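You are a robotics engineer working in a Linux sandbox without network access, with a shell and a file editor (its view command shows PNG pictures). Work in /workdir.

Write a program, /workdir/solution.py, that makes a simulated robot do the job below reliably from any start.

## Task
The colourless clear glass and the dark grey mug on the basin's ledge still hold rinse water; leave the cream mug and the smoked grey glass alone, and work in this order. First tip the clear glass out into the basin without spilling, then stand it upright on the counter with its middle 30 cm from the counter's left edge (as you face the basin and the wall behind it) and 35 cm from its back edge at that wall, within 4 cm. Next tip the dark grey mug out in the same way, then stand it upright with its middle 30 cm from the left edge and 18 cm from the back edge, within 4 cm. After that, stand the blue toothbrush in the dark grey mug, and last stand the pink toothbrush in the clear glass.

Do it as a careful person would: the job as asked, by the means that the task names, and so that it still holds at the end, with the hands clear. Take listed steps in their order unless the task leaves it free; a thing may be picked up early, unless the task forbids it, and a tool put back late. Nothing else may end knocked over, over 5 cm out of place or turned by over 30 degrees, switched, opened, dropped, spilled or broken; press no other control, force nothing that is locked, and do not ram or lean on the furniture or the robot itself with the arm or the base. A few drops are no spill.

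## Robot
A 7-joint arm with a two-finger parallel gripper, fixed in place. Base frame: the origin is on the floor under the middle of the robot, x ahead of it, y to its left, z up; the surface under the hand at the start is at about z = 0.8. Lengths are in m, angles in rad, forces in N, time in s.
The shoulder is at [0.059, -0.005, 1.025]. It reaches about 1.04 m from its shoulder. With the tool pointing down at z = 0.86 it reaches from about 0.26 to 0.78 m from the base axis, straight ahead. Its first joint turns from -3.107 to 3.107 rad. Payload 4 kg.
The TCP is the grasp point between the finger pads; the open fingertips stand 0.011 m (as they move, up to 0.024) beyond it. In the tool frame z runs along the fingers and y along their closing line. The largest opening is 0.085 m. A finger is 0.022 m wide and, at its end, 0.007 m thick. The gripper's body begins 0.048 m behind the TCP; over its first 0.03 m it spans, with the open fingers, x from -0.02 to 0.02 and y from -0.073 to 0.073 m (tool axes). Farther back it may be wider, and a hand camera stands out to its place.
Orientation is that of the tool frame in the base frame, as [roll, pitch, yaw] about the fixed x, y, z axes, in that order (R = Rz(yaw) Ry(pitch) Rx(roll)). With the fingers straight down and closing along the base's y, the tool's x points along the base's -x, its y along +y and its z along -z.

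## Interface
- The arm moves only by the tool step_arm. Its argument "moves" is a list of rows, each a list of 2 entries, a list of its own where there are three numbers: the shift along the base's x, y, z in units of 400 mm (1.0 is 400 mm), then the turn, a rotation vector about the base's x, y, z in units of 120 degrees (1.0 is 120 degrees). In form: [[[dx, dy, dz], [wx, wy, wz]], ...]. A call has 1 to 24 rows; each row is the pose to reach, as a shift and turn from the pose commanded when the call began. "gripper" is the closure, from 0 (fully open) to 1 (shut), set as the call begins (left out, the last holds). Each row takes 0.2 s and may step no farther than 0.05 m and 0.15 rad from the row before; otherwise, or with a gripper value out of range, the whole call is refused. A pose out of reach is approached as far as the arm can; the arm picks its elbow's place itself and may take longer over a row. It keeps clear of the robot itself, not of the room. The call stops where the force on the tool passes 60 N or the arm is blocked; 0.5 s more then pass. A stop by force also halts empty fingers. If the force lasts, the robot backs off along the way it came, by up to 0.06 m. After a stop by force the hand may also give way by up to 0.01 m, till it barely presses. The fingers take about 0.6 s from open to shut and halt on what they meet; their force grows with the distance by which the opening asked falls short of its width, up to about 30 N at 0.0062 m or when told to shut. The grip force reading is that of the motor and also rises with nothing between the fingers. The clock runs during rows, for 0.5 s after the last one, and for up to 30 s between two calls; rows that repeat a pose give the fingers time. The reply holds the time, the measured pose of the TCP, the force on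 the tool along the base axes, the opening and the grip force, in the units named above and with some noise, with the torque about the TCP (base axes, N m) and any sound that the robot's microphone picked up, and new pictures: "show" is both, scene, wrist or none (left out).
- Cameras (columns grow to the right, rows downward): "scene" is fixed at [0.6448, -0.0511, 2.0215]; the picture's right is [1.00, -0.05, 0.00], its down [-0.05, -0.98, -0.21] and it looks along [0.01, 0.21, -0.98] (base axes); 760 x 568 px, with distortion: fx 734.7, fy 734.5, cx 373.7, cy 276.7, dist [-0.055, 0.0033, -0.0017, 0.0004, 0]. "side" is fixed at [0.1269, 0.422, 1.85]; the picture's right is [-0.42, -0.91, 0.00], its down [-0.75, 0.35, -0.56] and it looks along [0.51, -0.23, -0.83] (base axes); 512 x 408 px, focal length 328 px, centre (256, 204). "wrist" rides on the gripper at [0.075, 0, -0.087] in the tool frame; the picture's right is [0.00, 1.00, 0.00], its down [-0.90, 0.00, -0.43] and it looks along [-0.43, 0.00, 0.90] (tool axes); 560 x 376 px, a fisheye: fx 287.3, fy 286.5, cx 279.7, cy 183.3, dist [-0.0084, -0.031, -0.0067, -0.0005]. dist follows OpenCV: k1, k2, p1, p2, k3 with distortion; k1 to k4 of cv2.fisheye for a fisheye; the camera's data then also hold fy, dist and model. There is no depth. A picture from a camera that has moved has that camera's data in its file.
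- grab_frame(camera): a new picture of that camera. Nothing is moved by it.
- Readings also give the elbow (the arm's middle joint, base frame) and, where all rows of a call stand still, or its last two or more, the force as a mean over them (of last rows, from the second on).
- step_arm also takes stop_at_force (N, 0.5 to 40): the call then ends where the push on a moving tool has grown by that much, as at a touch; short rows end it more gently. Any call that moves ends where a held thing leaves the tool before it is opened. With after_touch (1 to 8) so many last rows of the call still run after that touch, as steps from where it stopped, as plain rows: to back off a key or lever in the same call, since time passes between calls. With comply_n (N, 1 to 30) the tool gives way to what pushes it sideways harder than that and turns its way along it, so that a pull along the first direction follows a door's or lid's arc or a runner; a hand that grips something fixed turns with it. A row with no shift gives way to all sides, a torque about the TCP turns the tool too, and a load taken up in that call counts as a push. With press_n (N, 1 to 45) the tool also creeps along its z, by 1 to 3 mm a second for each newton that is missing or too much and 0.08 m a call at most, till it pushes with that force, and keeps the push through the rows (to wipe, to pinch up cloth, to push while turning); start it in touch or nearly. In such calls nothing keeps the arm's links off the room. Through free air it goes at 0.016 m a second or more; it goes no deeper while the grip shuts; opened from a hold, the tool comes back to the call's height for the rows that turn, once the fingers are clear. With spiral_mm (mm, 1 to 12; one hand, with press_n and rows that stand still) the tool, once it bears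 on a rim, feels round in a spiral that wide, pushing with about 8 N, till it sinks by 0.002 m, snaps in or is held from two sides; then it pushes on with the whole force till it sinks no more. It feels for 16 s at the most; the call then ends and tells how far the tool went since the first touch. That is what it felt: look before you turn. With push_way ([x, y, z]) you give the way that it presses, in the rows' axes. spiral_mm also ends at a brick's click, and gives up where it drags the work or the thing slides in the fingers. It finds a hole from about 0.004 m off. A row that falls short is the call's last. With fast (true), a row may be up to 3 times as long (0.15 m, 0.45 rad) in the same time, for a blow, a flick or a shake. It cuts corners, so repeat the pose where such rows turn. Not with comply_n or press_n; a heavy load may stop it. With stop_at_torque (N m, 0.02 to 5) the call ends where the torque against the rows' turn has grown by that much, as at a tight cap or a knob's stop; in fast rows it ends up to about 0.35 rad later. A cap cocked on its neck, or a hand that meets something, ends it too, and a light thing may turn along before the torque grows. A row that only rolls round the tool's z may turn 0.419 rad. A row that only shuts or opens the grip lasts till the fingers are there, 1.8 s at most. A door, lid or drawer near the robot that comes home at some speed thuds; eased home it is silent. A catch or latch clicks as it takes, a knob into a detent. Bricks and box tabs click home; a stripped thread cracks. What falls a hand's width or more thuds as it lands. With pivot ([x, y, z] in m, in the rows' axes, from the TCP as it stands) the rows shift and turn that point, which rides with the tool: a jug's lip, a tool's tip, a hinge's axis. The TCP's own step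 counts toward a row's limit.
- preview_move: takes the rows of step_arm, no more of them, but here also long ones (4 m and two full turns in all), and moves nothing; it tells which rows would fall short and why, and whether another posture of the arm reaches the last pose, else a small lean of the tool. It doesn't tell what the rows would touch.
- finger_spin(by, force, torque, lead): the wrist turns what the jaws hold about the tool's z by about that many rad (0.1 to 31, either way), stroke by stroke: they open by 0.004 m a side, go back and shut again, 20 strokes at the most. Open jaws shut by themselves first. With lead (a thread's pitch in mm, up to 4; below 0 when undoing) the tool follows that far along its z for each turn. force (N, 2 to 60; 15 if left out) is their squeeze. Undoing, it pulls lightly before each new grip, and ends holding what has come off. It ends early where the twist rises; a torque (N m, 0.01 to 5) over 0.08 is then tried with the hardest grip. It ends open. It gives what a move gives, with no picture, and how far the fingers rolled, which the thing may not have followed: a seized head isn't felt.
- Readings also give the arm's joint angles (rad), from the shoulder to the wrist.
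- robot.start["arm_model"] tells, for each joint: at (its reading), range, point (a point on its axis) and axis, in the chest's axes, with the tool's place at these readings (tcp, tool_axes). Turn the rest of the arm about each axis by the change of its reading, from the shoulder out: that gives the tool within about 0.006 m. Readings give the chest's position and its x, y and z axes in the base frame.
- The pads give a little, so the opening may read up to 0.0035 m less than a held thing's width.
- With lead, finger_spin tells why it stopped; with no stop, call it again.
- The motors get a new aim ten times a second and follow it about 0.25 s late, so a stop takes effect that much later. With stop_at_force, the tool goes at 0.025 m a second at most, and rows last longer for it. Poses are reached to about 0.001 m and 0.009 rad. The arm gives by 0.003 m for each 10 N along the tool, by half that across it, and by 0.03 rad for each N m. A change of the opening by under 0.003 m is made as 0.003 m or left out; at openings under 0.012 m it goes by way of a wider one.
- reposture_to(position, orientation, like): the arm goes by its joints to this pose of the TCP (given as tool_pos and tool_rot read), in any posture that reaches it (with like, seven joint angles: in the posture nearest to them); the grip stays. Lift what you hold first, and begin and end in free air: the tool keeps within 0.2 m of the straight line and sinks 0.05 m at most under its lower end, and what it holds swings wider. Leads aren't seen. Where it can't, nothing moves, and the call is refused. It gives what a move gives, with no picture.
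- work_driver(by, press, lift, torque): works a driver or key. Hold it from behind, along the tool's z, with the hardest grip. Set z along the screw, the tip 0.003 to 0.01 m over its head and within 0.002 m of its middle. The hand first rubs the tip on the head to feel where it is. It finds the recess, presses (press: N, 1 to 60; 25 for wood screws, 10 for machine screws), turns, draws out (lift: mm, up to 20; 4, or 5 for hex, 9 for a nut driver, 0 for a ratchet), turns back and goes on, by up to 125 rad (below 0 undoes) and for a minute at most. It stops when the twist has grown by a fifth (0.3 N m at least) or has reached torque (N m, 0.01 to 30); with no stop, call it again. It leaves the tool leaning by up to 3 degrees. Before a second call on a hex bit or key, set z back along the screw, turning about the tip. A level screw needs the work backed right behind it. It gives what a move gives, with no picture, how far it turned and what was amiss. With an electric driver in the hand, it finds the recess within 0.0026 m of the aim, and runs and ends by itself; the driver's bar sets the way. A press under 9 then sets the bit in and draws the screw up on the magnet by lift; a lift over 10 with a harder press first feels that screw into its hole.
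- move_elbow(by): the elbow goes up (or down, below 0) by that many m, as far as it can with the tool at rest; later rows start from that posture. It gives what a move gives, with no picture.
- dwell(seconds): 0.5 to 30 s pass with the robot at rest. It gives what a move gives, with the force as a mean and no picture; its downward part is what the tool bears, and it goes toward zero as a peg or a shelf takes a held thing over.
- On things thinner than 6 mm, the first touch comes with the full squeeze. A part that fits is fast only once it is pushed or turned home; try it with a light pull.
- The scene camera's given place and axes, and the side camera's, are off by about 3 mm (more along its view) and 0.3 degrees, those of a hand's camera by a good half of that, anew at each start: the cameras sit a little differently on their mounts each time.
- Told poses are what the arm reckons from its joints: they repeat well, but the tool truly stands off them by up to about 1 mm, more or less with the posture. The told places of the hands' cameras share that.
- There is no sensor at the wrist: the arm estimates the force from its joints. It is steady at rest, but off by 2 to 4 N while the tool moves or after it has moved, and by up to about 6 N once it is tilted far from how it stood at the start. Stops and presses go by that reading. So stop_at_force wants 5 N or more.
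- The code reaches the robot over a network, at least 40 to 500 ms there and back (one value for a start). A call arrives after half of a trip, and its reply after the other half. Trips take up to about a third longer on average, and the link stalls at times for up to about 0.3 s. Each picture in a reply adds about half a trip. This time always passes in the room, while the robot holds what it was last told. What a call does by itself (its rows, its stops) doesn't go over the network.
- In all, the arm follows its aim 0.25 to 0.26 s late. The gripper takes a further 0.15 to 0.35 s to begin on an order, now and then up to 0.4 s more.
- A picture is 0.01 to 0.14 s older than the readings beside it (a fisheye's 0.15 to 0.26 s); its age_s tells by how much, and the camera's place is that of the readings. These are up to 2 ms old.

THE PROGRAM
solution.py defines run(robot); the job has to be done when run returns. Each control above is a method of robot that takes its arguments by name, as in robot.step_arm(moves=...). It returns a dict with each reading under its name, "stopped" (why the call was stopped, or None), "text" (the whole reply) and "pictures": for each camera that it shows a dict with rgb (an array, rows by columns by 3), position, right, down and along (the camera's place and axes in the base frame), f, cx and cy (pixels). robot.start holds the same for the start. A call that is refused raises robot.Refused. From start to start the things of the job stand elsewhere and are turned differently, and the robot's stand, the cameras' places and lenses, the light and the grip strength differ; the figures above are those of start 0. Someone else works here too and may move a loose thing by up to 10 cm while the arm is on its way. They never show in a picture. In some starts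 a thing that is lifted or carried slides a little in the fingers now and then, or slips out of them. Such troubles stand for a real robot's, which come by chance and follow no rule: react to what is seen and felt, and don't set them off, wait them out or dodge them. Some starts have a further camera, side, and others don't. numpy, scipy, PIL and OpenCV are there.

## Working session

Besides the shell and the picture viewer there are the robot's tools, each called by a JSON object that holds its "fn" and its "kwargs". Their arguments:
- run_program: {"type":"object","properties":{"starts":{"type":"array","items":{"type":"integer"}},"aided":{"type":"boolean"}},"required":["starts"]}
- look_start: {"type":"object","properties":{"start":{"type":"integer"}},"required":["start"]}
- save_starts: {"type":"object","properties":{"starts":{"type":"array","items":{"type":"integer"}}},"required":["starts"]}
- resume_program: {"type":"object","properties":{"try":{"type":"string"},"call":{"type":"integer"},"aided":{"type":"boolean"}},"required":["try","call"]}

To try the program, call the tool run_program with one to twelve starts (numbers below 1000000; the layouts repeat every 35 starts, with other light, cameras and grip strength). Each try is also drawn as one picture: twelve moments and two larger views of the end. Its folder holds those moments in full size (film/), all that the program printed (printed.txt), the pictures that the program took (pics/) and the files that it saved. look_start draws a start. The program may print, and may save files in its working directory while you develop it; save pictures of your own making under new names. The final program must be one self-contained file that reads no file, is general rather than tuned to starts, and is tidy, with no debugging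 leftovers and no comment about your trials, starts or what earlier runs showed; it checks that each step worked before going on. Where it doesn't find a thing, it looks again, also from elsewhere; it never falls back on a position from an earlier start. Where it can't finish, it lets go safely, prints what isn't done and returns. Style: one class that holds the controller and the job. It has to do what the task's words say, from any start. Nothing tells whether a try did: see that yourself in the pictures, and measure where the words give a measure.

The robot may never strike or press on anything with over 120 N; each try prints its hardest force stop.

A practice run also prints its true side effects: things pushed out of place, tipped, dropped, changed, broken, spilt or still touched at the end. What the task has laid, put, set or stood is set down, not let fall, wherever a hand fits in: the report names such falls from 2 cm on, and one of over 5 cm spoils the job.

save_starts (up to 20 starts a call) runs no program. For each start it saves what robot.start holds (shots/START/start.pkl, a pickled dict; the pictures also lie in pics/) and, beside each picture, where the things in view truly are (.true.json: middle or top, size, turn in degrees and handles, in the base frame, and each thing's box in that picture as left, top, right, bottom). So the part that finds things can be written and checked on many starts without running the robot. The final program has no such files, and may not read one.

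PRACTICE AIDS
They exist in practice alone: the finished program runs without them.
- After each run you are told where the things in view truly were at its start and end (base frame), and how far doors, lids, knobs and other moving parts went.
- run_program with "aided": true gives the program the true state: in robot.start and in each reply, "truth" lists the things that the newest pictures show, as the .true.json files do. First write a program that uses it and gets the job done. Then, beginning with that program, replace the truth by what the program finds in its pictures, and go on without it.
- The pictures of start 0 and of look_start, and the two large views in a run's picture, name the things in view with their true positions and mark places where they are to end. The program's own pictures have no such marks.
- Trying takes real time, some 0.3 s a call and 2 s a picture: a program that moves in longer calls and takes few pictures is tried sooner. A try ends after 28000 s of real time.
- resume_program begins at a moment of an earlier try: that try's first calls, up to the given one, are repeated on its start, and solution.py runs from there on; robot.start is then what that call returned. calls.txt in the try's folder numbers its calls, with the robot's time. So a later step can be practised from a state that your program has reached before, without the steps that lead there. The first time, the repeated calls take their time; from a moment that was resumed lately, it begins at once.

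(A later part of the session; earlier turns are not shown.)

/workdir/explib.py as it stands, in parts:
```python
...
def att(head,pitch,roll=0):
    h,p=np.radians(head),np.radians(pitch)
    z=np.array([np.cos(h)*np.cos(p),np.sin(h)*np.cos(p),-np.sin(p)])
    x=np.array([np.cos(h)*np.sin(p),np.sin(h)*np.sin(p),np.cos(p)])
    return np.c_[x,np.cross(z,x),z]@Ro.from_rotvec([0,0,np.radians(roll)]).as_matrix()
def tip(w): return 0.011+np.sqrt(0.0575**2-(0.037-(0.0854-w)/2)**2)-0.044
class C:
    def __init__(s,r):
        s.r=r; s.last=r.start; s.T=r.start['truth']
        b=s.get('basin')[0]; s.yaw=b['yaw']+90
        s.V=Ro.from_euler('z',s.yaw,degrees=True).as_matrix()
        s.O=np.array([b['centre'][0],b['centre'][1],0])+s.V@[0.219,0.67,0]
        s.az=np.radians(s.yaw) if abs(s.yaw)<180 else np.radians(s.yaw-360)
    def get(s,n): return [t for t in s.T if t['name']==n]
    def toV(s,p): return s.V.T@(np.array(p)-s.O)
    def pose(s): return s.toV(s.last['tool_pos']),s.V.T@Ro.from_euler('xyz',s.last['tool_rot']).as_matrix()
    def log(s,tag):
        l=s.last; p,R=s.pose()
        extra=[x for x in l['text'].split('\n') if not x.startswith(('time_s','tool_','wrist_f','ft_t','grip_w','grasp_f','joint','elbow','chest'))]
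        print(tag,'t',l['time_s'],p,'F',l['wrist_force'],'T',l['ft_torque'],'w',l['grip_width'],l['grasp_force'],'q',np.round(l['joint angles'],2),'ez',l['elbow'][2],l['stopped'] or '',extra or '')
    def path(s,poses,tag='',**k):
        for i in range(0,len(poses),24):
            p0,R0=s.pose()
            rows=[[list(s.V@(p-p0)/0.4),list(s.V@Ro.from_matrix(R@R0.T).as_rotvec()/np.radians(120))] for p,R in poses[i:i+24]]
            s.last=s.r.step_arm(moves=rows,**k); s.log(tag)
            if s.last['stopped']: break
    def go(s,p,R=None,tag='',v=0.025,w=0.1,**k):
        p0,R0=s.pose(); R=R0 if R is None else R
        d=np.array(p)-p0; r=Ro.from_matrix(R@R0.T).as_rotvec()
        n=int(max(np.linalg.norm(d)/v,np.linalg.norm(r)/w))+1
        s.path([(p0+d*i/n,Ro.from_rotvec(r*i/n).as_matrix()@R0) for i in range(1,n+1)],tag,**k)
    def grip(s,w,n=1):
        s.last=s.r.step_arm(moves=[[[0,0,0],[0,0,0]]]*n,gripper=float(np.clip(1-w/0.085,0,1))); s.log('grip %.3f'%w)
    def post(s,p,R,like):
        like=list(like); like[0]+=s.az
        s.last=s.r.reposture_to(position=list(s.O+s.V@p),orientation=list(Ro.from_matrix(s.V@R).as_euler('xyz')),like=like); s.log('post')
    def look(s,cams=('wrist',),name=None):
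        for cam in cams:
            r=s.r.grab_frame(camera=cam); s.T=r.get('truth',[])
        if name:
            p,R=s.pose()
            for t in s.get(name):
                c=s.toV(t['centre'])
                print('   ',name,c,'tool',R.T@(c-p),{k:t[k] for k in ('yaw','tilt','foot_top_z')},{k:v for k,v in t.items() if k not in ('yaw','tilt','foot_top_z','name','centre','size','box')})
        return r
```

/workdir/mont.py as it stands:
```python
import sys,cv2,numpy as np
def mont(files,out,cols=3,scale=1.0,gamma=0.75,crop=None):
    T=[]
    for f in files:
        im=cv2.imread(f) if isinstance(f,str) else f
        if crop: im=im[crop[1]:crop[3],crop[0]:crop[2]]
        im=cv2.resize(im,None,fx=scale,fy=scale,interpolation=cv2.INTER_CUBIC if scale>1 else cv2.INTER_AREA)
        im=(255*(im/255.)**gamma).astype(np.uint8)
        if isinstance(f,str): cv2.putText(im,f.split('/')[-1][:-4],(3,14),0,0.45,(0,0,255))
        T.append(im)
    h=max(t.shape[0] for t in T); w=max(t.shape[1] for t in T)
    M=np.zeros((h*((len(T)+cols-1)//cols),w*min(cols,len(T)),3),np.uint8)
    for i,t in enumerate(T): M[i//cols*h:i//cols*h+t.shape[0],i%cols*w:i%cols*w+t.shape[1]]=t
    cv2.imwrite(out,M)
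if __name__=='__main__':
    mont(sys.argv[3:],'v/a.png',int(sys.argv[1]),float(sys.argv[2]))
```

```bash
cd /workdir; grep -v "^    mug \[-0.071" runs/004_start0/printed.txt | cut -c1-175 | head -54; ls runs/004_start0/pics/*.png | xargs -n1 basename | tr '\n' ' '
```

```text
post t 12.5 [-0.2682 -0.3842  1.0724] F [-2.4, 2.5, -0.9] T [-0.21, -0.08, -0.27] w 0.0853 0.1 q [ 0.46  0.71 -0.4   1.49 -1.43 -1.15  1.08] ez 1.346  
pre t 14.6 [-0.1472 -0.4294  0.9766] F [-1.9, 1.9, -1.0] T [-0.11, -0.12, -0.31] w 0.0853 0.1 q [ 0.36  0.98 -0.3   1.25 -1.28 -0.96  1.06] ez 1.261  
    clear glass [-0.078 -0.454  0.965] tool [ 0.0142 -0.0007  0.073 ] {'yaw': -179.0, 'tilt': 0, 'foot_top_z': [0.922, 1.007]} {}
in t 16.9 [-0.0803 -0.4531  0.9714] F [-1.7, 1.7, -0.3] T [-0.15, -0.06, -0.16] w 0.0853 0.1 q [ 0.31  1.09 -0.3   1.   -1.34 -0.86  1.23] ez 1.2209  
grip 0.000 t 19.0 [-0.0808 -0.453   0.9721] F [-1.1, 1.8, -0.1] T [-0.12, 0.03, -0.21] w 0.0705 29.9 q [ 0.31  1.09 -0.3   1.   -1.33 -0.86  1.22] ez 1.221  ['mean force: [-1.
    clear glass [-0.078 -0.454  0.965] tool [-0.0057 -0.      0.0052] {'yaw': -179.0, 'tilt': 0, 'foot_top_z': [0.922, 1.007]} {}
lift t 20.4 [-0.0806 -0.4531  0.9916] F [-1.4, 1.2, -1.7] T [-0.09, 0.08, -0.27] w 0.0705 29.8 q [ 0.3   1.06 -0.31  0.99 -1.37 -0.86  1.28] ez 1.2309  
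    clear glass [-0.078 -0.454  0.984] tool [-0.0062 -0.      0.0052] {'yaw': -179.0, 'tilt': 0, 'foot_top_z': [0.941, 1.027]} {}
over t 23.9 [-0.2739 -0.5592  0.9959] F [-2.9, 2.2, -2.2] T [-0.07, 0.03, -0.28] w 0.0705 29.7 q [-0.17  0.64 -0.46  2.05 -0.4  -0.81  0.47] ez 1.3652  
pour t 26.6 [-0.2665 -0.5318  0.9867] F [-1.9, 0.7, -3.5] T [-0.12, -0.29, -0.06] w 0.0705 29.8 q [-0.31  0.79 -0.8   2.01 -0.54 -0.96 -0.26] ez 1.3239  
    clear glass [-0.262 -0.526  0.982] tool [-0.0065 -0.0005  0.0058] {'yaw': 175.0, 'tilt': 55, 'foot_top_z': [0.922, 1.042]} {}
pour t 28.5 [-0.2646 -0.5278  0.9902] F [-1.6, 1.0, -2.7] T [-0.11, -0.04, -0.23] w 0.0705 29.8 q [-0.36  0.84 -0.92  2.   -0.58 -1.01 -0.46] ez 1.3092  
    clear glass [-0.259 -0.521  0.987] tool [-0.0069 -0.0005  0.0064] {'yaw': 167.0, 'tilt': 71, 'foot_top_z': [0.935, 1.04]} {}
pour t 30.3 [-0.2604 -0.526   0.993 ] F [-2.2, 1.3, -3.2] T [-0.12, -0.03, -0.2] w 0.0705 29.6 q [-0.41  0.9  -1.01  1.98 -0.59 -1.05 -0.68] ez 1.2921  
    clear glass [-0.255 -0.519  0.993] tool [-0.0071 -0.0013  0.0051] {'yaw': 160.0, 'tilt': 87, 'foot_top_z': [0.953, 1.033]} {}
pour t 32.8 [-0.2541 -0.5333  0.998 ] F [-2.7, 2.1, -1.5] T [-0.26, 0.09, -0.39] w 0.0705 28.8 q [-0.5   1.02 -1.21  1.96 -0.62 -1.13 -1.09] ez 1.2492  
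    clear glass [-0.247 -0.528  1.   ] tool [-0.0069  0.0001  0.006 ] {'yaw': 151.0, 'tilt': 116, 'foot_top_z': [0.94, 1.06]} {}
dwell t 35.6 [-0.2539 -0.5334  0.9977] F [-2.7, 2.0, -1.6] T [-0.26, 0.06, -0.36] w 0.0705 29.5 q [-0.5   1.02 -1.21  1.96 -0.61 -1.12 -1.09] ez 1.2492  ['mean force: [-2.73, 
back t 40.7 [-0.2731 -0.5598  0.9954] F [-0.7, 1.9, -2.6] T [-0.13, 0.02, -0.38] w 0.0693 26.2 q [-0.18  0.64 -0.47  2.05 -0.38 -0.81  0.46] ez 1.3649  
    clear glass [-0.269 -0.56   0.99 ] tool [-0.0037  0.0003  0.0057] {'yaw': -155.0, 'tilt': 1, 'foot_top_z': [0.947, 1.034]} {}
across t 43.9 [-0.3528 -0.3008  0.9993] F [-2.9, 1.6, -1.1] T [-0.11, 0.04, -0.24] w 0.0693 25.9 q [ 0.49  0.71 -0.5   1.86 -1.08 -1.12  0.75] ez 1.345  
down t 45.8 [-0.3542 -0.2995  0.8627] F [-1.4, 2.8, -2.0] T [-0.04, 0.06, -0.31] w 0.0693 26.3 q [ 0.53  1.02 -0.44  1.88 -0.86 -1.3   0.48] ez 1.247  
touch t 47.8 [-0.3522 -0.3003  0.8482] F [-1.3, 0.3, 1.0] T [-0.04, 0.05, -0.05] w 0.0693 25.8 q [ 0.54  1.05 -0.42  1.87 -0.84 -1.31  0.45] ez 1.235 stopped in row 5: the for
    clear glass [-0.348 -0.3    0.843] tool [-0.0035 -0.0003  0.0057] {'yaw': -155.0, 'tilt': 1, 'foot_top_z': [0.8, 0.886]} {}
grip 0.085 t 49.4 [-0.3525 -0.3003  0.8482] F [-1.8, 1.1, -0.1] T [-0.05, 0.0, -0.06] w 0.0853 0.0 q [ 0.54  1.05 -0.42  1.87 -0.85 -1.3   0.47] ez 1.2371  ['mean force: [-1.6
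out t 51.1 [-0.4123 -0.3004  0.8685] F [-1.8, 1.6, -1.0] T [0.01, -0.07, -0.32] w 0.0853 0.0 q [ 0.61  0.99 -0.46  2.01 -0.94 -1.41  0.39] ez 1.2569  
up t 53.5 [-0.4333 -0.3002  1.0485] F [-2.1, 2.0, -0.2] T [0.08, -0.02, -0.31] w 0.0853 0.0 q [ 0.55  0.55 -0.6   1.98 -1.26 -1.21  0.8 ] ez 1.385  
    clear glass [-0.349 -0.3    0.843] tool [-0.1637 -0.0009  0.1501] {'yaw': -155.0, 'tilt': 0, 'foot_top_z': [0.8, 0.885]} {}
pre t 57.4 [-0.1615 -0.5307  1.0593] F [-2.2, 2.7, -0.5] T [-0.39, -0.1, -0.27] w 0.0305 0.0 q [-0.02  0.73 -0.54  1.28 -1.75 -0.7   1.76] ez 1.3408  
    mug [-0.053 -0.607  0.966] tool [-0.0059  0.052   0.1535] {'yaw': -40.0, 'tilt': 0, 'foot_top_z': [0.922, 1.009]} {}
above t 59.4 [-0.0642 -0.5526  1.0467] F [-1.6, 1.1, -1.0] T [-0.25, -0.17, -0.23] w 0.0305 0.1 q [-0.02  0.98 -0.61  0.84 -1.86 -0.75  2.1 ] ez 1.264  
in t 62.1 [-0.0642 -0.5518  1.0107] F [-1.0, 1.4, 0.2] T [-0.15, 0.07, -0.04] w 0.0305 0.1 q [-0.02  0.99 -0.56  0.92 -1.79 -0.68  2.  ] ez 1.257  
    mug [-0.053 -0.607  0.966] tool [-0.0243  0.0517  0.0437] {'yaw': -40.0, 'tilt': 0, 'foot_top_z': [0.922, 1.009]} {}
grip 0.000 t 63.9 [-0.0644 -0.5527  1.0109] F [-1.3, 0.7, 0.9] T [-0.18, 0.14, -0.21] w 0.0088 30.3 q [-0.02  0.99 -0.56  0.92 -1.79 -0.69  2.  ] ez 1.257  ['mean force: [-1.1
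    mug [-0.053 -0.606  0.966] tool [-0.0245  0.0497  0.0438] {'yaw': -41.0, 'tilt': 0, 'foot_top_z': [0.922, 1.01]} {}
lift t 65.4 [-0.0638 -0.5509  1.0216] F [-3.4, 1.9, -4.4] T [-0.15, -0.28, -0.31] w 0.0085 29.8 q [-0.02  0.99 -0.57  0.9  -1.8  -0.7   2.01] ez 1.2591  
    mug [-0.051 -0.6    0.972] tool [-0.0276  0.0455  0.0469] {'yaw': -40.0, 'tilt': 6, 'foot_top_z': [0.923, 1.021]} {}
lift t 67.0 [-0.0751 -0.527   1.0322] F [-1.4, 0.5, -3.8] T [0.11, -0.11, -0.11] w 0.008 29.8 q [ 0.02  0.96 -0.56  0.91 -1.8  -0.74  1.98] ez 1.2677  
over t 69.9 [-0.2754 -0.5186  1.0319] F [-0.4, 1.9, -4.0] T [0.07, 0.15, -0.29] w 0.0065 29.6 q [-0.12  0.5  -0.52  1.79 -1.38 -0.43  1.36] ez 1.3961  
    mug [-0.25  -0.563  0.978] tool [-0.0293  0.0443  0.052 ] {'yaw': -26.0, 'tilt': 6, 'foot_top_z': [0.929, 1.027]} {}
pour t 73.0 [-0.2579 -0.5404  1.0444] F [-1.0, 1.9, -5.0] T [-0.17, 0.04, -0.38] w 0.0065 29.4 q [-0.37  0.61 -0.83  1.84 -0.99 -0.61  0.05] ez 1.3721  
    mug [-0.237 -0.534  0.973] tool [-0.0294  0.0447  0.0521] {'yaw': -48.0, 'tilt': 58, 'foot_top_z': [0.888, 1.059]} {}
pour t 74.8 [-0.2563 -0.553   1.0432] F [-2.6, 2.7, -2.5] T [-0.14, 0.25, -0.5] w 0.0065 29.8 q [-0.46  0.68 -0.96  1.87 -0.9  -0.7  -0.3 ] ez 1.3561  
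    mug [-0.232 -0.531  0.977] tool [-0.0281  0.0456  0.0508] {'yaw': -48.0, 'tilt': 73, 'foot_top_z': [0.891, 1.063]} {}
pour t 76.7 [-0.2586 -0.5676  1.0366] F [-1.3, 1.5, -3.6] T [-0.2, 0.16, -0.17] w 0.0065 29.6 q [-0.55  0.76 -1.07  1.92 -0.79 -0.8  -0.64] ez 1.3341  
    mug [-0.229 -0.53   0.98 ] tool [-0.0288  0.0465  0.0501] {'yaw': -42.0, 'tilt': 88, 'foot_top_z': [0.901, 1.06]} {}
pour t 79.2 [-0.2656 -0.5906  1.0137] F [-2.6, 1.8, -3.4] T [-0.32, 0.11, -0.28] w 0.0065 29.0 q [-0.68  1.   -1.28  2.01 -0.6  -1.03 -1.21] ez 1.256  
    mug [-0.222 -0.536  0.989] tool [-0.029   0.0468  0.0496] {'yaw': 0.0, 'tilt': 113, 'foot_top_z': [0.904, 1.073]} {}
dwell t 81.9 [-0.2654 -0.5905  1.0139] F [-1.7, 1.4, -2.7] T [-0.29, 0.23, -0.18] w 0.0065 29.6 q [-0.68  1.01 -1.28  2.01 -0.59 -1.04 -1.22] ez 1.2538  ['mean force: [-1.71, 
back t 87.0 [-0.2755 -0.5178  1.0318] F [-2.0, 1.1, -2.6] T [0.1, 0.03, -0.23] w 0.0065 29.8 q [-0.12  0.5  -0.52  1.8  -1.35 -0.42  1.34] ez 1.3961  
    mug [-0.25  -0.563  0.979] tool [-0.0286  0.0453  0.0511] {'yaw': -26.0, 'tilt': 5, 'foot_top_z': [0.931, 1.027]} {}
across t 90.4 [-0.1816 -0.2588  1.0383] F [-1.5, 2.1, -4.5] T [-0.05, -0.2, -0.38] w 0.0065 29.4 q [ 0.45  0.96 -0.54  0.89 -1.74 -0.97  1.78] ez 1.2697  
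down t 92.3 [-0.182  -0.2573  0.9053] F [-1.8, 1.7, -3.2] T [0.06, -0.01, -0.19] w 0.004 26.1 q [ 0.47  1.08 -0.43  1.04 -1.56 -0.83  1.45] ez 1.2249  
touch t 93.7 [-0.1821 -0.2566  0.9037] F [-2.4, 2.2, -1.0] T [-0.05, -0.02, -0.17] w 0.004 27.0 q [ 0.48  1.09 -0.43  1.04 -1.57 -0.83  1.45] ez 1.2229 stopped in row 4: the f
000_scene.png 000_side.png 000_wrist.png 004_wrist.png 006_wrist.png 009_wrist.png 011_wrist.png 015_wrist.png 016_side.png 018_wrist.png 019_side.png 021_wrist.png 022_side.png 025_wrist.png 026_side.png 030_wrist.png 035_wrist.png 040_wrist.png 043_wrist.png 045_wrist.png 046_side.png 048_wrist.png 051_wrist.png 053_wrist.png 057_wrist.png 059_wrist.png 060_side.png 062_wrist.png 064_side.png 066_wrist.png 067_side.png 069_wrist.png 070_side.png 075_wrist.png 080_wrist.png 081_side.png 086_wrist.png 
```

```bash
cd /workdir; P=runs/004_start0/pics; python3 mont.py 4 0.72 $(for n in 004 009 015 018 021 025 030 040 043 045 048 053 059 066 069 080; do echo $P/${n}_wrist.png; done)
```

```text
(no output)
```

View /workdir/v/a.png

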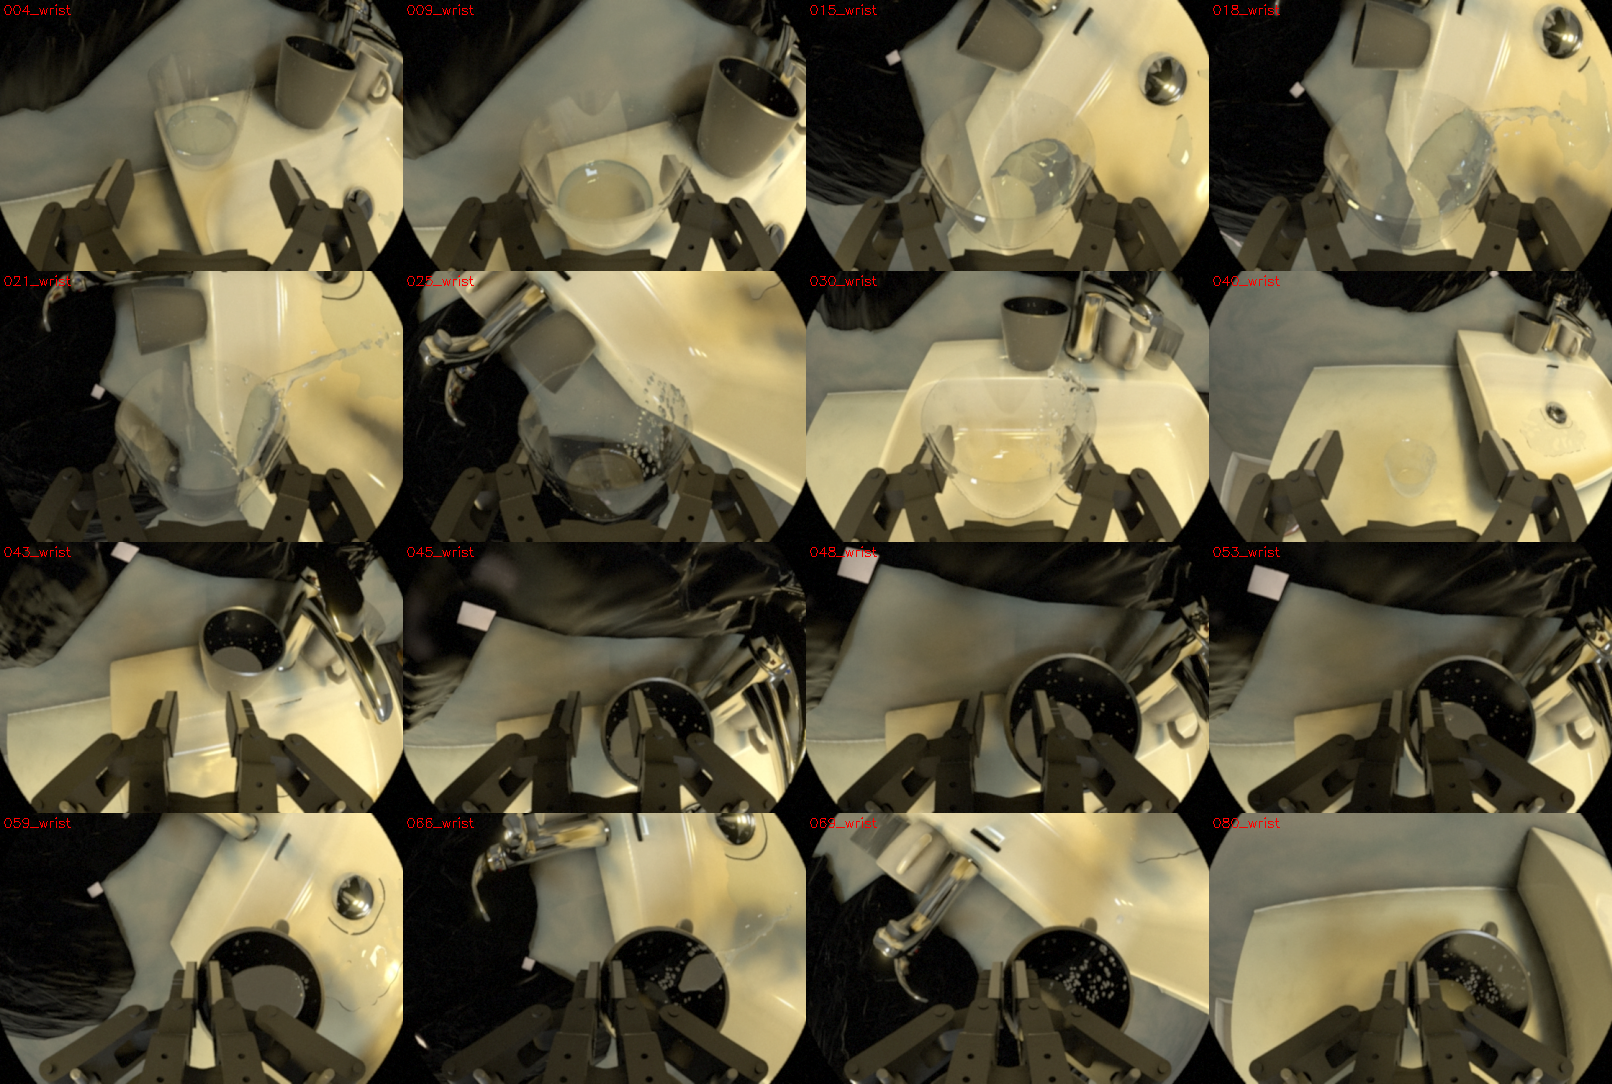

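```bash
cd /workdir
python3 - <<'E'
s=open('explib.py').read()
s=s.replace("class C:","LOG=open('log.txt','w')\ndef print(*a):\n    LOG.write(' '.join(str(x) for x in a)+'\\n'); LOG.flush()\nclass C:")
s=s.replace("l['stopped'] or '',extra or '')","[e[:70] for e in extra if not e.startswith('mean')] or '')")
s=s.replace("""                c=s.toV(t['centre'])
""","""                c=s.toV(t['centre'])
                if np.linalg.norm(c-p)>0.2: continue
""")
open('explib.py','w').write(s)
E
cat > exp2.py <<'E'
def run(robot):
    c=C(robot); T0=c.T
    g=c.toV(c.get('clear glass')[0]['centre'])
    az=np.degrees(np.arctan2(*(c.V.T@c.O+[-0.07,-0.55,0])[[1,0]]))
    R=att(-30,20); f=R[:,2]*[1,1,0]; f/=np.linalg.norm(f)
    P=np.array([g[0],g[1],0.968])
    c.post(P-0.2*f+[0,0,0.1],R,[0.3,0.7,0,1.7,-0.8,-0.7,0.5])
    c.go(P-0.08*f+[0,0,0.005],R,'pre'); c.look(name='clear glass')
    g=c.toV(c.get('clear glass')[0]['centre']); P=np.array([g[0],g[1],0.968])-0.003*f-0.003*R[:,1]
    c.go(P-0.06*f,R,'pre')
    c.go(P,R,'in',v=0.012)
    c.grip(0); c.look(name='clear glass')
    p0,Rg=c.pose(); g=c.toV(c.get('clear glass')[0]['centre']); top=Rg.T@(np.array([g[0],g[1],1.007])-p0)
    c.go(P+[-0.005,0.005,0.02],R,'lift',v=0.01); c.look(name='clear glass')
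    def pourpath(head,p0,p1,roll,z0,z1):
        out=[]
        for t in np.linspace(0,1,23):
            Rr=att(head,p0+(p1-p0)*t,roll*t)
            mouth=np.array([-0.27,-0.57,z0+(z1-z0)*t])
            out.append((mouth-Rr@top,Rr))
        return out
    pp=pourpath(0,20,20,130,1.03,0.98)
    c.go(*pp[0],'over',v=0.02); c.look(name='clear glass')
    c.path(pp[1:],'pour')
    c.last=robot.dwell(seconds=1.5); c.look(name='clear glass')
    c.path(pp[::-1][1:],'back'); c.look(name='clear glass')
    R=att(0,20); P=np.array([-0.35,-0.31,0.885])-R@top
    c.go(P+[0,0,0.15],R,'across'); c.go(P+[0,0,0.015],R,'down'); c.look(name='clear glass')
    c.go(P-[0,0,0.01],R,'touch',v=0.004,stop_at_force=6)
    c.grip(0.085); p,_=c.pose(); c.go(p+[-0.06,0,0.02],R,'out',v=0.015); c.go(p+[-0.08,0,0.2],R,'up'); c.look(name='clear glass')
    G=c.toV(c.get('clear glass')[0]['centre'])
    # mug
    def mug(near):
        m=min(c.get('mug'),key=lambda t:np.linalg.norm(c.toV(t['centre'])[:2]-near))
        a=np.radians(m['yaw']); return c.toV(np.array(m['centre'])-0.019*np.array([np.cos(a),np.sin(a),0]))
    R=att(-22,20); f=R[:,2]*[1,1,0]; f/=np.linalg.norm(f)
    c.go(np.array([-0.07,-0.595,0.98])-0.14*f,R,'pre'); c.look()
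    m=mug([-0.06,-0.6]); P=np.array([m[0],m[1],0.944])-0.003*f
    c.go(P-0.06*f,R,'pre'); c.look(('wrist','side'),name='mug')
    c.go(P,R,'in',v=0.008,stop_at_force=8); c.look(name='mug')
    c.grip(0); c.look(name='mug'); m=mug([-0.06,-0.6])
    p0,Rg=c.pose(); top=Rg.T@(np.array([m[0],m[1],1.009])-p0)
    c.go(P+[-0.003,0.004,0.012],R,'lift',v=0.005); c.look(name='mug')
    c.go(P+[-0.02,0.025,0.02],R,'lift',v=0.01)
    pp=pourpath(0,20,20,130,1.04,0.98)
    c.go(*pp[0],'over',v=0.02); c.look(name='mug')
    c.path(pp[1:],'pour')
    c.last=robot.dwell(seconds=1.5); c.look(name='mug')
    c.path(pp[::-1][1:],'back'); c.look(name='mug')
    R=att(-27,20); P=np.array([-0.18,-0.29,0.887])-R@top;  f=R[:,2]*[1,1,0]; f/=np.linalg.norm(f)
    c.go(P+[0,0,0.16],R,'across'); c.go(P+[0,0,0.018],R,'down'); c.look(name='mug')
    c.go(P-[0,0,0.01],R,'touch',v=0.004,stop_at_force=6); c.look(('wrist','side'),name='mug')
    c.grip(0.085); p,_=c.pose(); c.go(p-0.028*f+[0,0,0.012],R,'out',v=0.015); c.go(p-0.045*f+[0,0,0.08]-0.008*R[:,1],R,'up'); c.go(p-0.08*f+[0,0,0.2],R,'up'); c.look()
    M=mug([-0.18,-0.3]); print('placed',G,M)
    B=[t for t in T0 if t['name']=='toothbrush']
    for b,cup in zip(B,(M,G)):
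        mid=c.toV(b['centre']); yaw=b['yaw']-c.yaw
        R=att(yaw,90); d=R[:,0]
        c.post(mid*[1,1,0]+[0,0,1.0],R,[0.5,0.5,0,1.7,0,0.9,np.radians((30-yaw+180)%360-180)])
        c.go(mid*[1,1,0]+[0,0,0.9],R,'look',gripper=1-0.085/0.085); c.look(name='toothbrush')
        b=min(c.get('toothbrush'),key=lambda t:np.linalg.norm(c.toV(t['centre'])-mid)); mid=c.toV(b['centre']); yaw=b['yaw']-c.yaw; R=att(yaw,90); d=R[:,0]
        P=(mid+0.032*d)*[1,1,0]+[0,0,0.8+0.0242+0.0005]
        c.go(P+[0,0,0.02],R,'pre',gripper=1-0.03/0.085); c.look()
        c.go(P,R,'down',v=0.005,stop_at_force=6); c.grip(0); c.look(name='toothbrush')
        c.go(P+[0,0,0.03],R,'lift',v=0.01); c.look(name='toothbrush'); c.go(P+[0,0,0.2],R,'lift')
        R=att(15,30); f=R[:,2]*[1,1,0]; f/=np.linalg.norm(f)
        foot=np.array([cup[0],cup[1],0.815])-0.018*f
        P=foot+0.127*R[:,0]-0.02*R[:,2]
        c.post(P+[-0.05,0,0.2],R,[0.5,0.8,0,1.5,0,-0.3,0]); c.look(name='toothbrush')
        c.go(P+0.1*R[:,0]+[0,0,0.01]-0.02*f,R,'above'); c.look(('wrist','side','scene'),name='toothbrush')
        c.go(P,R,'in',v=0.01,stop_at_force=6); c.look(('wrist','side'),name='toothbrush')
        c.grip(0.03); c.look(name='toothbrush')
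        c.go(P-0.05*R[:,2],R,'out'); c.go(P-0.1*R[:,2]+[0,0,0.1],R,'out'); c.look(('wrist','side'),name='toothbrush')
E
cat explib.py exp2.py > solution.py
```

```text
(no output)
```

{"fn": "run_program", "kwargs": {"starts": [0], "aided": true}}

```text
start 0: the program ran to its end; ended at 178 s after 106 calls; force stops 0; side effects: none; picture: runs/005_start0/film.png
truly, at the start (base frame, m): clear glass middle [0.922, 0.166, 0.965], turned -179.0 degrees; basin middle [0.781, -0.05, 0.861], turned -90.0 degrees; left counter top top [0.73, 0.36, 0.8], turned -90.0 degrees; mug middle [0.947, 0.013, 0.966], turned -40.0 degrees; toothbrush middle [0.501, 0.374, 0.808], turned 89.0 degrees; toothbrush middle [0.372, 0.388, 0.808], turned 30.0 degrees; towel middle [0.322, -0.35, 0.81], its own corners [[0.232, -0.162, 0.808], [0.192, -0.523, 0.809], [0.432, -0.531, 0.805], [0.431, -0.166, 0.804]], 46% lying open
truly, at the end (base frame, m): clear glass middle [0.649, 0.312, 0.843], turned -143.0 degrees; basin middle [0.781, -0.05, 0.861], turned -90.0 degrees; left counter top top [0.73, 0.36, 0.8], turned -90.0 degrees; mug middle [0.834, 0.314, 0.844], turned -52.0 degrees; toothbrush middle [0.536, 0.485, 0.838], turned 75.0 degrees; toothbrush middle [0.675, 0.317, 0.889], turned 16.0 degrees; hairbrush middle [0.524, 0.561, 0.82], turned -42.0 degrees
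truly, parts that move: tap lever turns from 0 (shut) to 24 (open) degrees: -0 at the start, -0 to -0 on the way, -0 at the end; tap heat collar turns from -45 (shut) to 45 (open) degrees: -33 at the start, -33 to -33 on the way, -33 at the end; pop-up plug slides from 0 (shut) to 11 (open) mm: -0 at the start, -0 to -0 on the way, -0 at the end; top left vanity drawer slides from 0 (shut) to 465 (open) mm: 0 at the start, 0 to 0 on the way, 0 at the end
```

```bash
cd /workdir; cat > lg.sh <<'E'
#!/bin/bash
# compact view of an experiment log
sed -E "s/ T \[[^]]*\]//; s/ q \[[^]]*\]//; s/ ez [0-9.]+//; s/'foot_top_z'/fz/; s/'//g; s/\{\}//; s/ +/ /g; s/\{handles.*//" "$1"
E
chmod +x lg.sh; ./lg.sh runs/005_start0/log.txt | sed -n '26,200p' | cut -c1-150
```

```text
 mug [-0.071 -0.744 0.966] tool [0.06 0.1396 0.1014] {yaw: 164.0, tilt: 0, fz: [0.922, 1.01]} 
in t 63.4 [-0.0701 -0.5942 0.9432] F [-2.3, 2.4, 0.3] w 0.0848 0.0 
 mug [-0.053 -0.607 0.966] tool [0.0285 0.0054 0.0116] {yaw: -40.0, tilt: 0, fz: [0.922, 1.009]} 
 mug [-0.071 -0.744 0.966] tool [0.0409 0.1391 0.044 ] {yaw: 164.0, tilt: 0, fz: [0.922, 1.01]} 
grip 0.000 t 65.5 [-0.0703 -0.5939 0.9436] F [-2.3, 2.4, 0.2] w 0.0795 29.8 
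 mug [-0.053 -0.607 0.966] tool [0.0282 0.0056 0.012 ] {yaw: -40.0, tilt: 0, fz: [0.922, 1.009]} 
 mug [-0.071 -0.744 0.966] tool [0.0405 0.1393 0.0446] {yaw: 164.0, tilt: 0, fz: [0.922, 1.01]} 
lift t 67.1 [-0.0731 -0.5895 0.9557] F [-2.3, 0.8, -4.8] w 0.0795 30.0 
 mug [-0.056 -0.602 0.978] tool [0.028 0.0053 0.0116] {yaw: -40.0, tilt: 0, fz: [0.934, 1.022]} 
 mug [-0.071 -0.744 0.966] tool [0.0297 0.1425 0.0528] {yaw: 164.0, tilt: 0, fz: [0.922, 1.01]} 
lift t 68.7 [-0.0909 -0.5687 0.9641] F [-1.4, 1.6, -4.4] w 0.0795 29.8 
over t 71.5 [-0.2728 -0.5702 0.9742] F [-2.4, 0.6, -3.9] w 0.0795 29.9 
 mug [-0.252 -0.576 0.996] tool [0.0276 0.0057 0.0121] {yaw: -18.0, tilt: 0, fz: [0.952, 1.04]} 
pour t 76.8 [-0.2371 -0.5224 1.0112] F [-1.1, 0.9, -3.4] w 0.0795 29.7 
 mug [-0.234 -0.54 0.987] tool [0.0272 0.0051 0.0116] {yaw: -5.0, tilt: 117, fz: [0.898, 1.077]} 
back t 84.4 [-0.2732 -0.5708 0.9744] F [-2.2, 1.8, -4.2] w 0.0788 26.9 
 mug [-0.25 -0.577 0.999] tool [0.0311 0.006 0.0133] {yaw: -22.0, tilt: 1, fz: [0.954, 1.043]} 
across t 88.5 [-0.1826 -0.2891 0.9835] F [-0.5, 2.2, -4.7] w 0.078 24.8 
down t 90.7 [-0.1828 -0.2887 0.839 ] F [-2.3, 2.4, -1.4] w 0.078 24.4 
 mug [-0.165 -0.306 0.863] tool [0.0306 0.0075 0.014 ] {yaw: -51.0, tilt: 2, fz: [0.817, 0.909]} 
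touch t 93.2 [-0.1822 -0.2892 0.8206] F [-0.7, 3.0, -2.3] w 0.078 25.2 [stopped in row 7: the force on the tool changed by as much as was aske]
 mug [-0.164 -0.306 0.845] tool [0.0311 0.0067 0.014 ] {yaw: -51.0, tilt: 1, fz: [0.799, 0.89]} 
grip 0.085 t 95.8 [-0.1822 -0.2889 0.8206] F [-1.0, 2.4, 2.9] w 0.0853 0.1 
out t 97.0 [-0.2074 -0.2761 0.8319] F [-1.3, 1.8, -0.7] w 0.0853 0.0 
up t 98.5 [-0.2193 -0.2615 0.9006] F [-2.1, 1.7, -2.7] w 0.0853 0.1 
up t 100.5 [-0.2537 -0.2521 1.0198] F [-1.3, 2.8, -0.8] w 0.0853 0.1 
placed [-0.345 -0.31 0.843] [-0.1777 -0.291 0.844 ]
post t 111.2 [-0.4991 -0.2457 0.9995] F [-0.5, 1.7, 1.0] w 0.0853 0.0 
look t 113.5 [-0.4994 -0.2459 0.9007] F [-0.5, 0.2, 0.1] w 0.0853 0.1 
 toothbrush [-0.499 -0.246 0.808] tool [0.0001 0.0005 0.0927] {yaw: 89.0, tilt: 0, fz: [0.8, 0.817]} 
 toothbrush [-0.628 -0.232 0.808] tool [ 0.0118 -0.1288 0.0928] {yaw: 30.0, tilt: 0, fz: [0.8, 0.817]} 
pre t 115.5 [-0.4977 -0.2147 0.8448] F [-0.2, 1.3, -0.7] w 0.0305 0.0 
down t 117.5 [-0.4983 -0.2136 0.8245] F [-1.2, 0.6, 0.8] w 0.0305 0.1 
grip 0.000 t 119.0 [-0.4987 -0.2133 0.8247] F [-1.0, -0.5, 0.8] w 0.0095 29.8 
 toothbrush [-0.499 -0.246 0.808] tool [-0.0327 0.0003 0.0166] {yaw: 89.0, tilt: 1, fz: [0.8, 0.817]} 
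 toothbrush [-0.628 -0.232 0.808] tool [-0.0212 -0.1289 0.0169] {yaw: 30.0, tilt: 0, fz: [0.8, 0.817]} 
lift t 121.6 [-0.4983 -0.2149 0.8539] F [0.6, 1.4, 0.0] w 0.0095 29.6 
 toothbrush [-0.499 -0.248 0.838] tool [-0.0331 -0.0001 0.0158] {yaw: 89.0, tilt: 1, fz: [0.829, 0.846]} 
 toothbrush [-0.628 -0.232 0.808] tool [-0.0196 -0.1293 0.0459] {yaw: 30.0, tilt: 0, fz: [0.8, 0.817]} 
lift t 124.0 [-0.4987 -0.2138 1.0252] F [-0.9, 0.0, -0.9] w 0.0 22.1 [stopped in row 7: the held thing left the tool; the commanded pose is ]
post t 129.0 [-0.2004 -0.2836 1.1344] F [-2.1, 1.2, -0.4] w 0.0 22.0 
above t 131.9 [-0.1215 -0.2761 1.0317] F [-0.8, 1.4, -0.8] w 0.0 22.3 
in t 137.5 [-0.1506 -0.2831 0.9357] F [-0.8, 2.0, 1.3] w 0.0 22.5 
grip 0.030 t 139.4 [-0.1506 -0.2832 0.9359] F [-0.8, 2.0, 1.3] w 0.03 0.1 
out t 140.9 [-0.1924 -0.2951 0.9597] F [-1.6, 2.4, -0.2] w 0.03 0.1 
out t 143.6 [-0.2333 -0.3064 1.0848] F [-2.2, 2.0, -0.9] w 0.03 0.0 
post t 148.4 [-0.6283 -0.2324 1.0001] F [-0.6, 0.4, -0.4] w 0.03 0.0 
look t 150.1 [-0.6276 -0.2317 0.8993] F [0.1, 0.0, 1.0] w 0.0853 0.1 
 toothbrush [-0.464 -0.135 0.838] tool [ 0.19 -0.0018 0.0613] {yaw: 75.0, tilt: 20, fz: [0.798, 0.877]} 
 toothbrush [-0.628 -0.232 0.808] tool [-0.0005 -0.0001 0.0913] {yaw: 30.0, tilt: 0, fz: [0.8, 0.817]} 
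pre t 152.2 [-0.6002 -0.2164 0.8448] F [-1.9, 1.8, 0.3] w 0.0305 0.0 
down t 154.2 [-0.6001 -0.2156 0.8247] F [0.2, 1.2, 0.0] w 0.0305 0.1 
grip 0.000 t 155.7 [-0.6001 -0.2156 0.8249] F [0.2, 1.2, 0.0] w 0.0095 30.0 
 toothbrush [-0.464 -0.135 0.838] tool [ 0.1581 -0.0012 -0.0134] {yaw: 75.0, tilt: 20, fz: [0.798, 0.877]} 
 toothbrush [-0.628 -0.232 0.809] tool [-0.0323 0.0002 0.016 ] {yaw: 31.0, tilt: 3, fz: [0.8, 0.817]} 
lift t 157.2 [-0.6005 -0.2159 0.8547] F [-0.6, 1.6, -1.0] w 0.0095 29.7 
 toothbrush [-0.464 -0.135 0.838] tool [ 0.1587 -0.0013 0.0164] {yaw: 75.0, tilt: 20, fz: [0.798, 0.877]} 
 toothbrush [-0.628 -0.233 0.838] tool [-0.0323 0.001 0.0168] {yaw: 31.0, tilt: 3, fz: [0.829, 0.847]} 
lift t 159.7 [-0.6002 -0.216 1.0244] F [-1.0, 0.6, -2.1] w 0.0095 29.4 
post t 164.2 [-0.3671 -0.3025 1.1346] F [-1.6, 2.0, -1.4] w 0.0095 29.9 
 toothbrush [-0.369 -0.303 1.098] tool [-0.0326 -0.0001 0.0167] {yaw: 15.0, tilt: 61, fz: [1.011, 1.185]} 
above t 166.3 [-0.2885 -0.2951 1.032 ] F [-2.7, 2.4, -1.5] w 0.0092 29.9 
 toothbrush [-0.292 -0.296 0.993] tool [-0.0356 -0.0001 0.0164] {yaw: 15.0, tilt: 62, fz: [0.905, 1.081]} 
in t 171.9 [-0.3186 -0.3029 0.9344] F [-2.1, 2.0, -0.1] w 0.0092 29.9 
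 toothbrush [-0.322 -0.304 0.895] tool [-0.0359 0.0001 0.0167] {yaw: 15.0, tilt: 62, fz: [0.808, 0.983]} 
grip 0.030 t 173.8 [-0.3184 -0.3031 0.9346] F [-1.9, 1.7, -0.5] w 0.03 0.0 
 toothbrush [-0.325 -0.303 0.889] tool [-0.0427 -0.0015 0.0172] {yaw: 16.0, tilt: 54, fz: [0.807, 0.971]} 
out t 175.2 [-0.36 -0.3139 0.96 ] F [-1.2, 0.9, -1.4] w 0.03 0.0 
out t 177.1 [-0.4008 -0.325 1.0851] F [-1.5, 1.6, -1.7] w 0.03 0.1 
```

View /workdir/runs/005_start0/film.png

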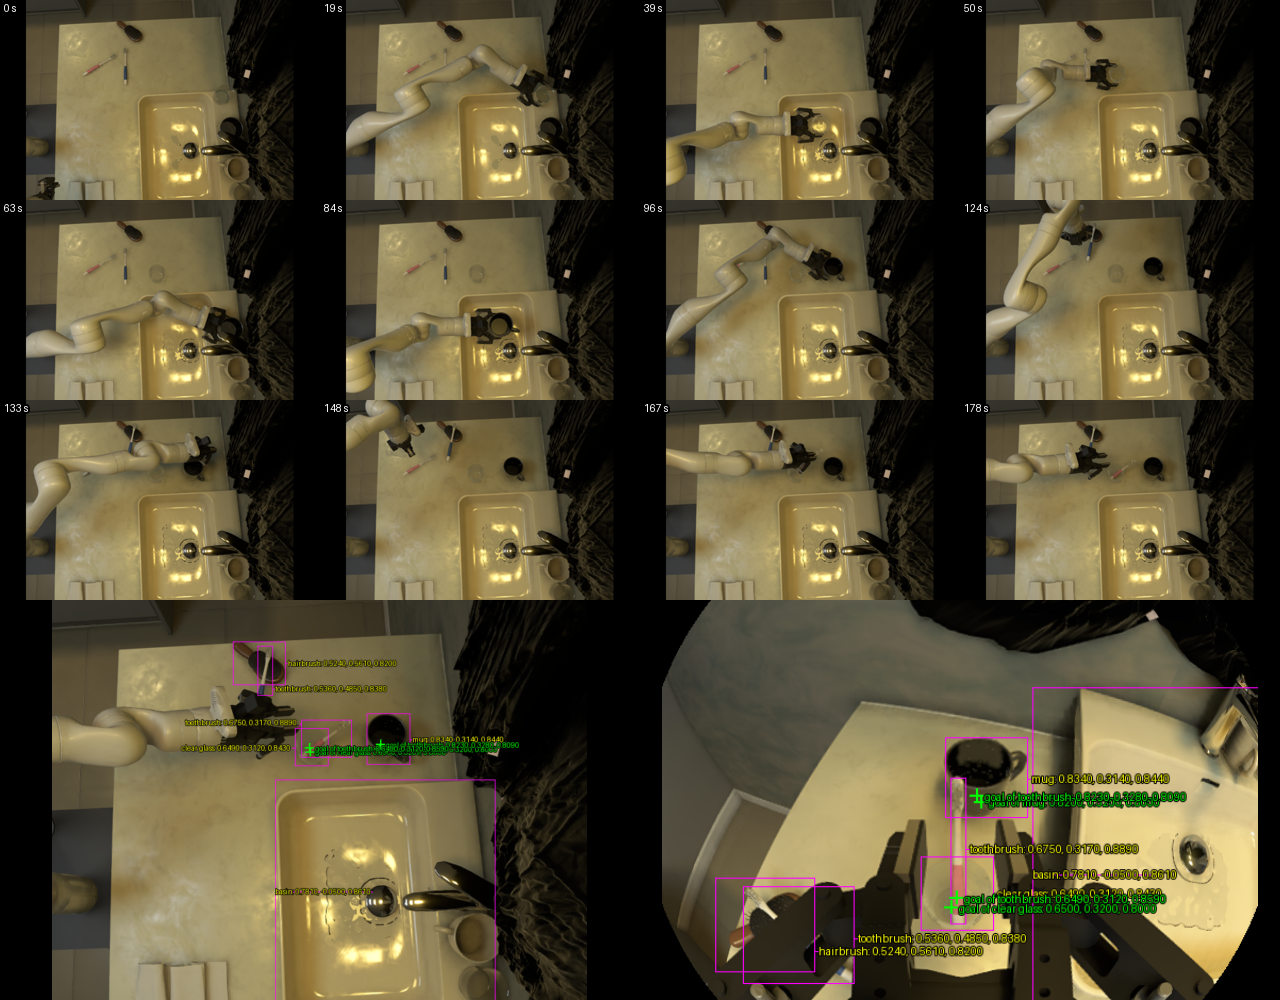

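```bash
cd /workdir; P=runs/005_start0/pics; ls $P/*wrist.png | xargs -n1 basename | cut -c1-3 | tr '\n' ' '; python3 mont.py 3 0.9 $(ls $P/*wrist.png | tail -10 | sed -n '1p;2p;3p;5p;6p;7p')
```

```text
000 004 009 011 014 018 021 025 031 034 036 040 042 044 048 052 055 059 061 068 072 074 078 080 084 087 091 094 098 103 105 108 111 114 117 121 124 128 
```

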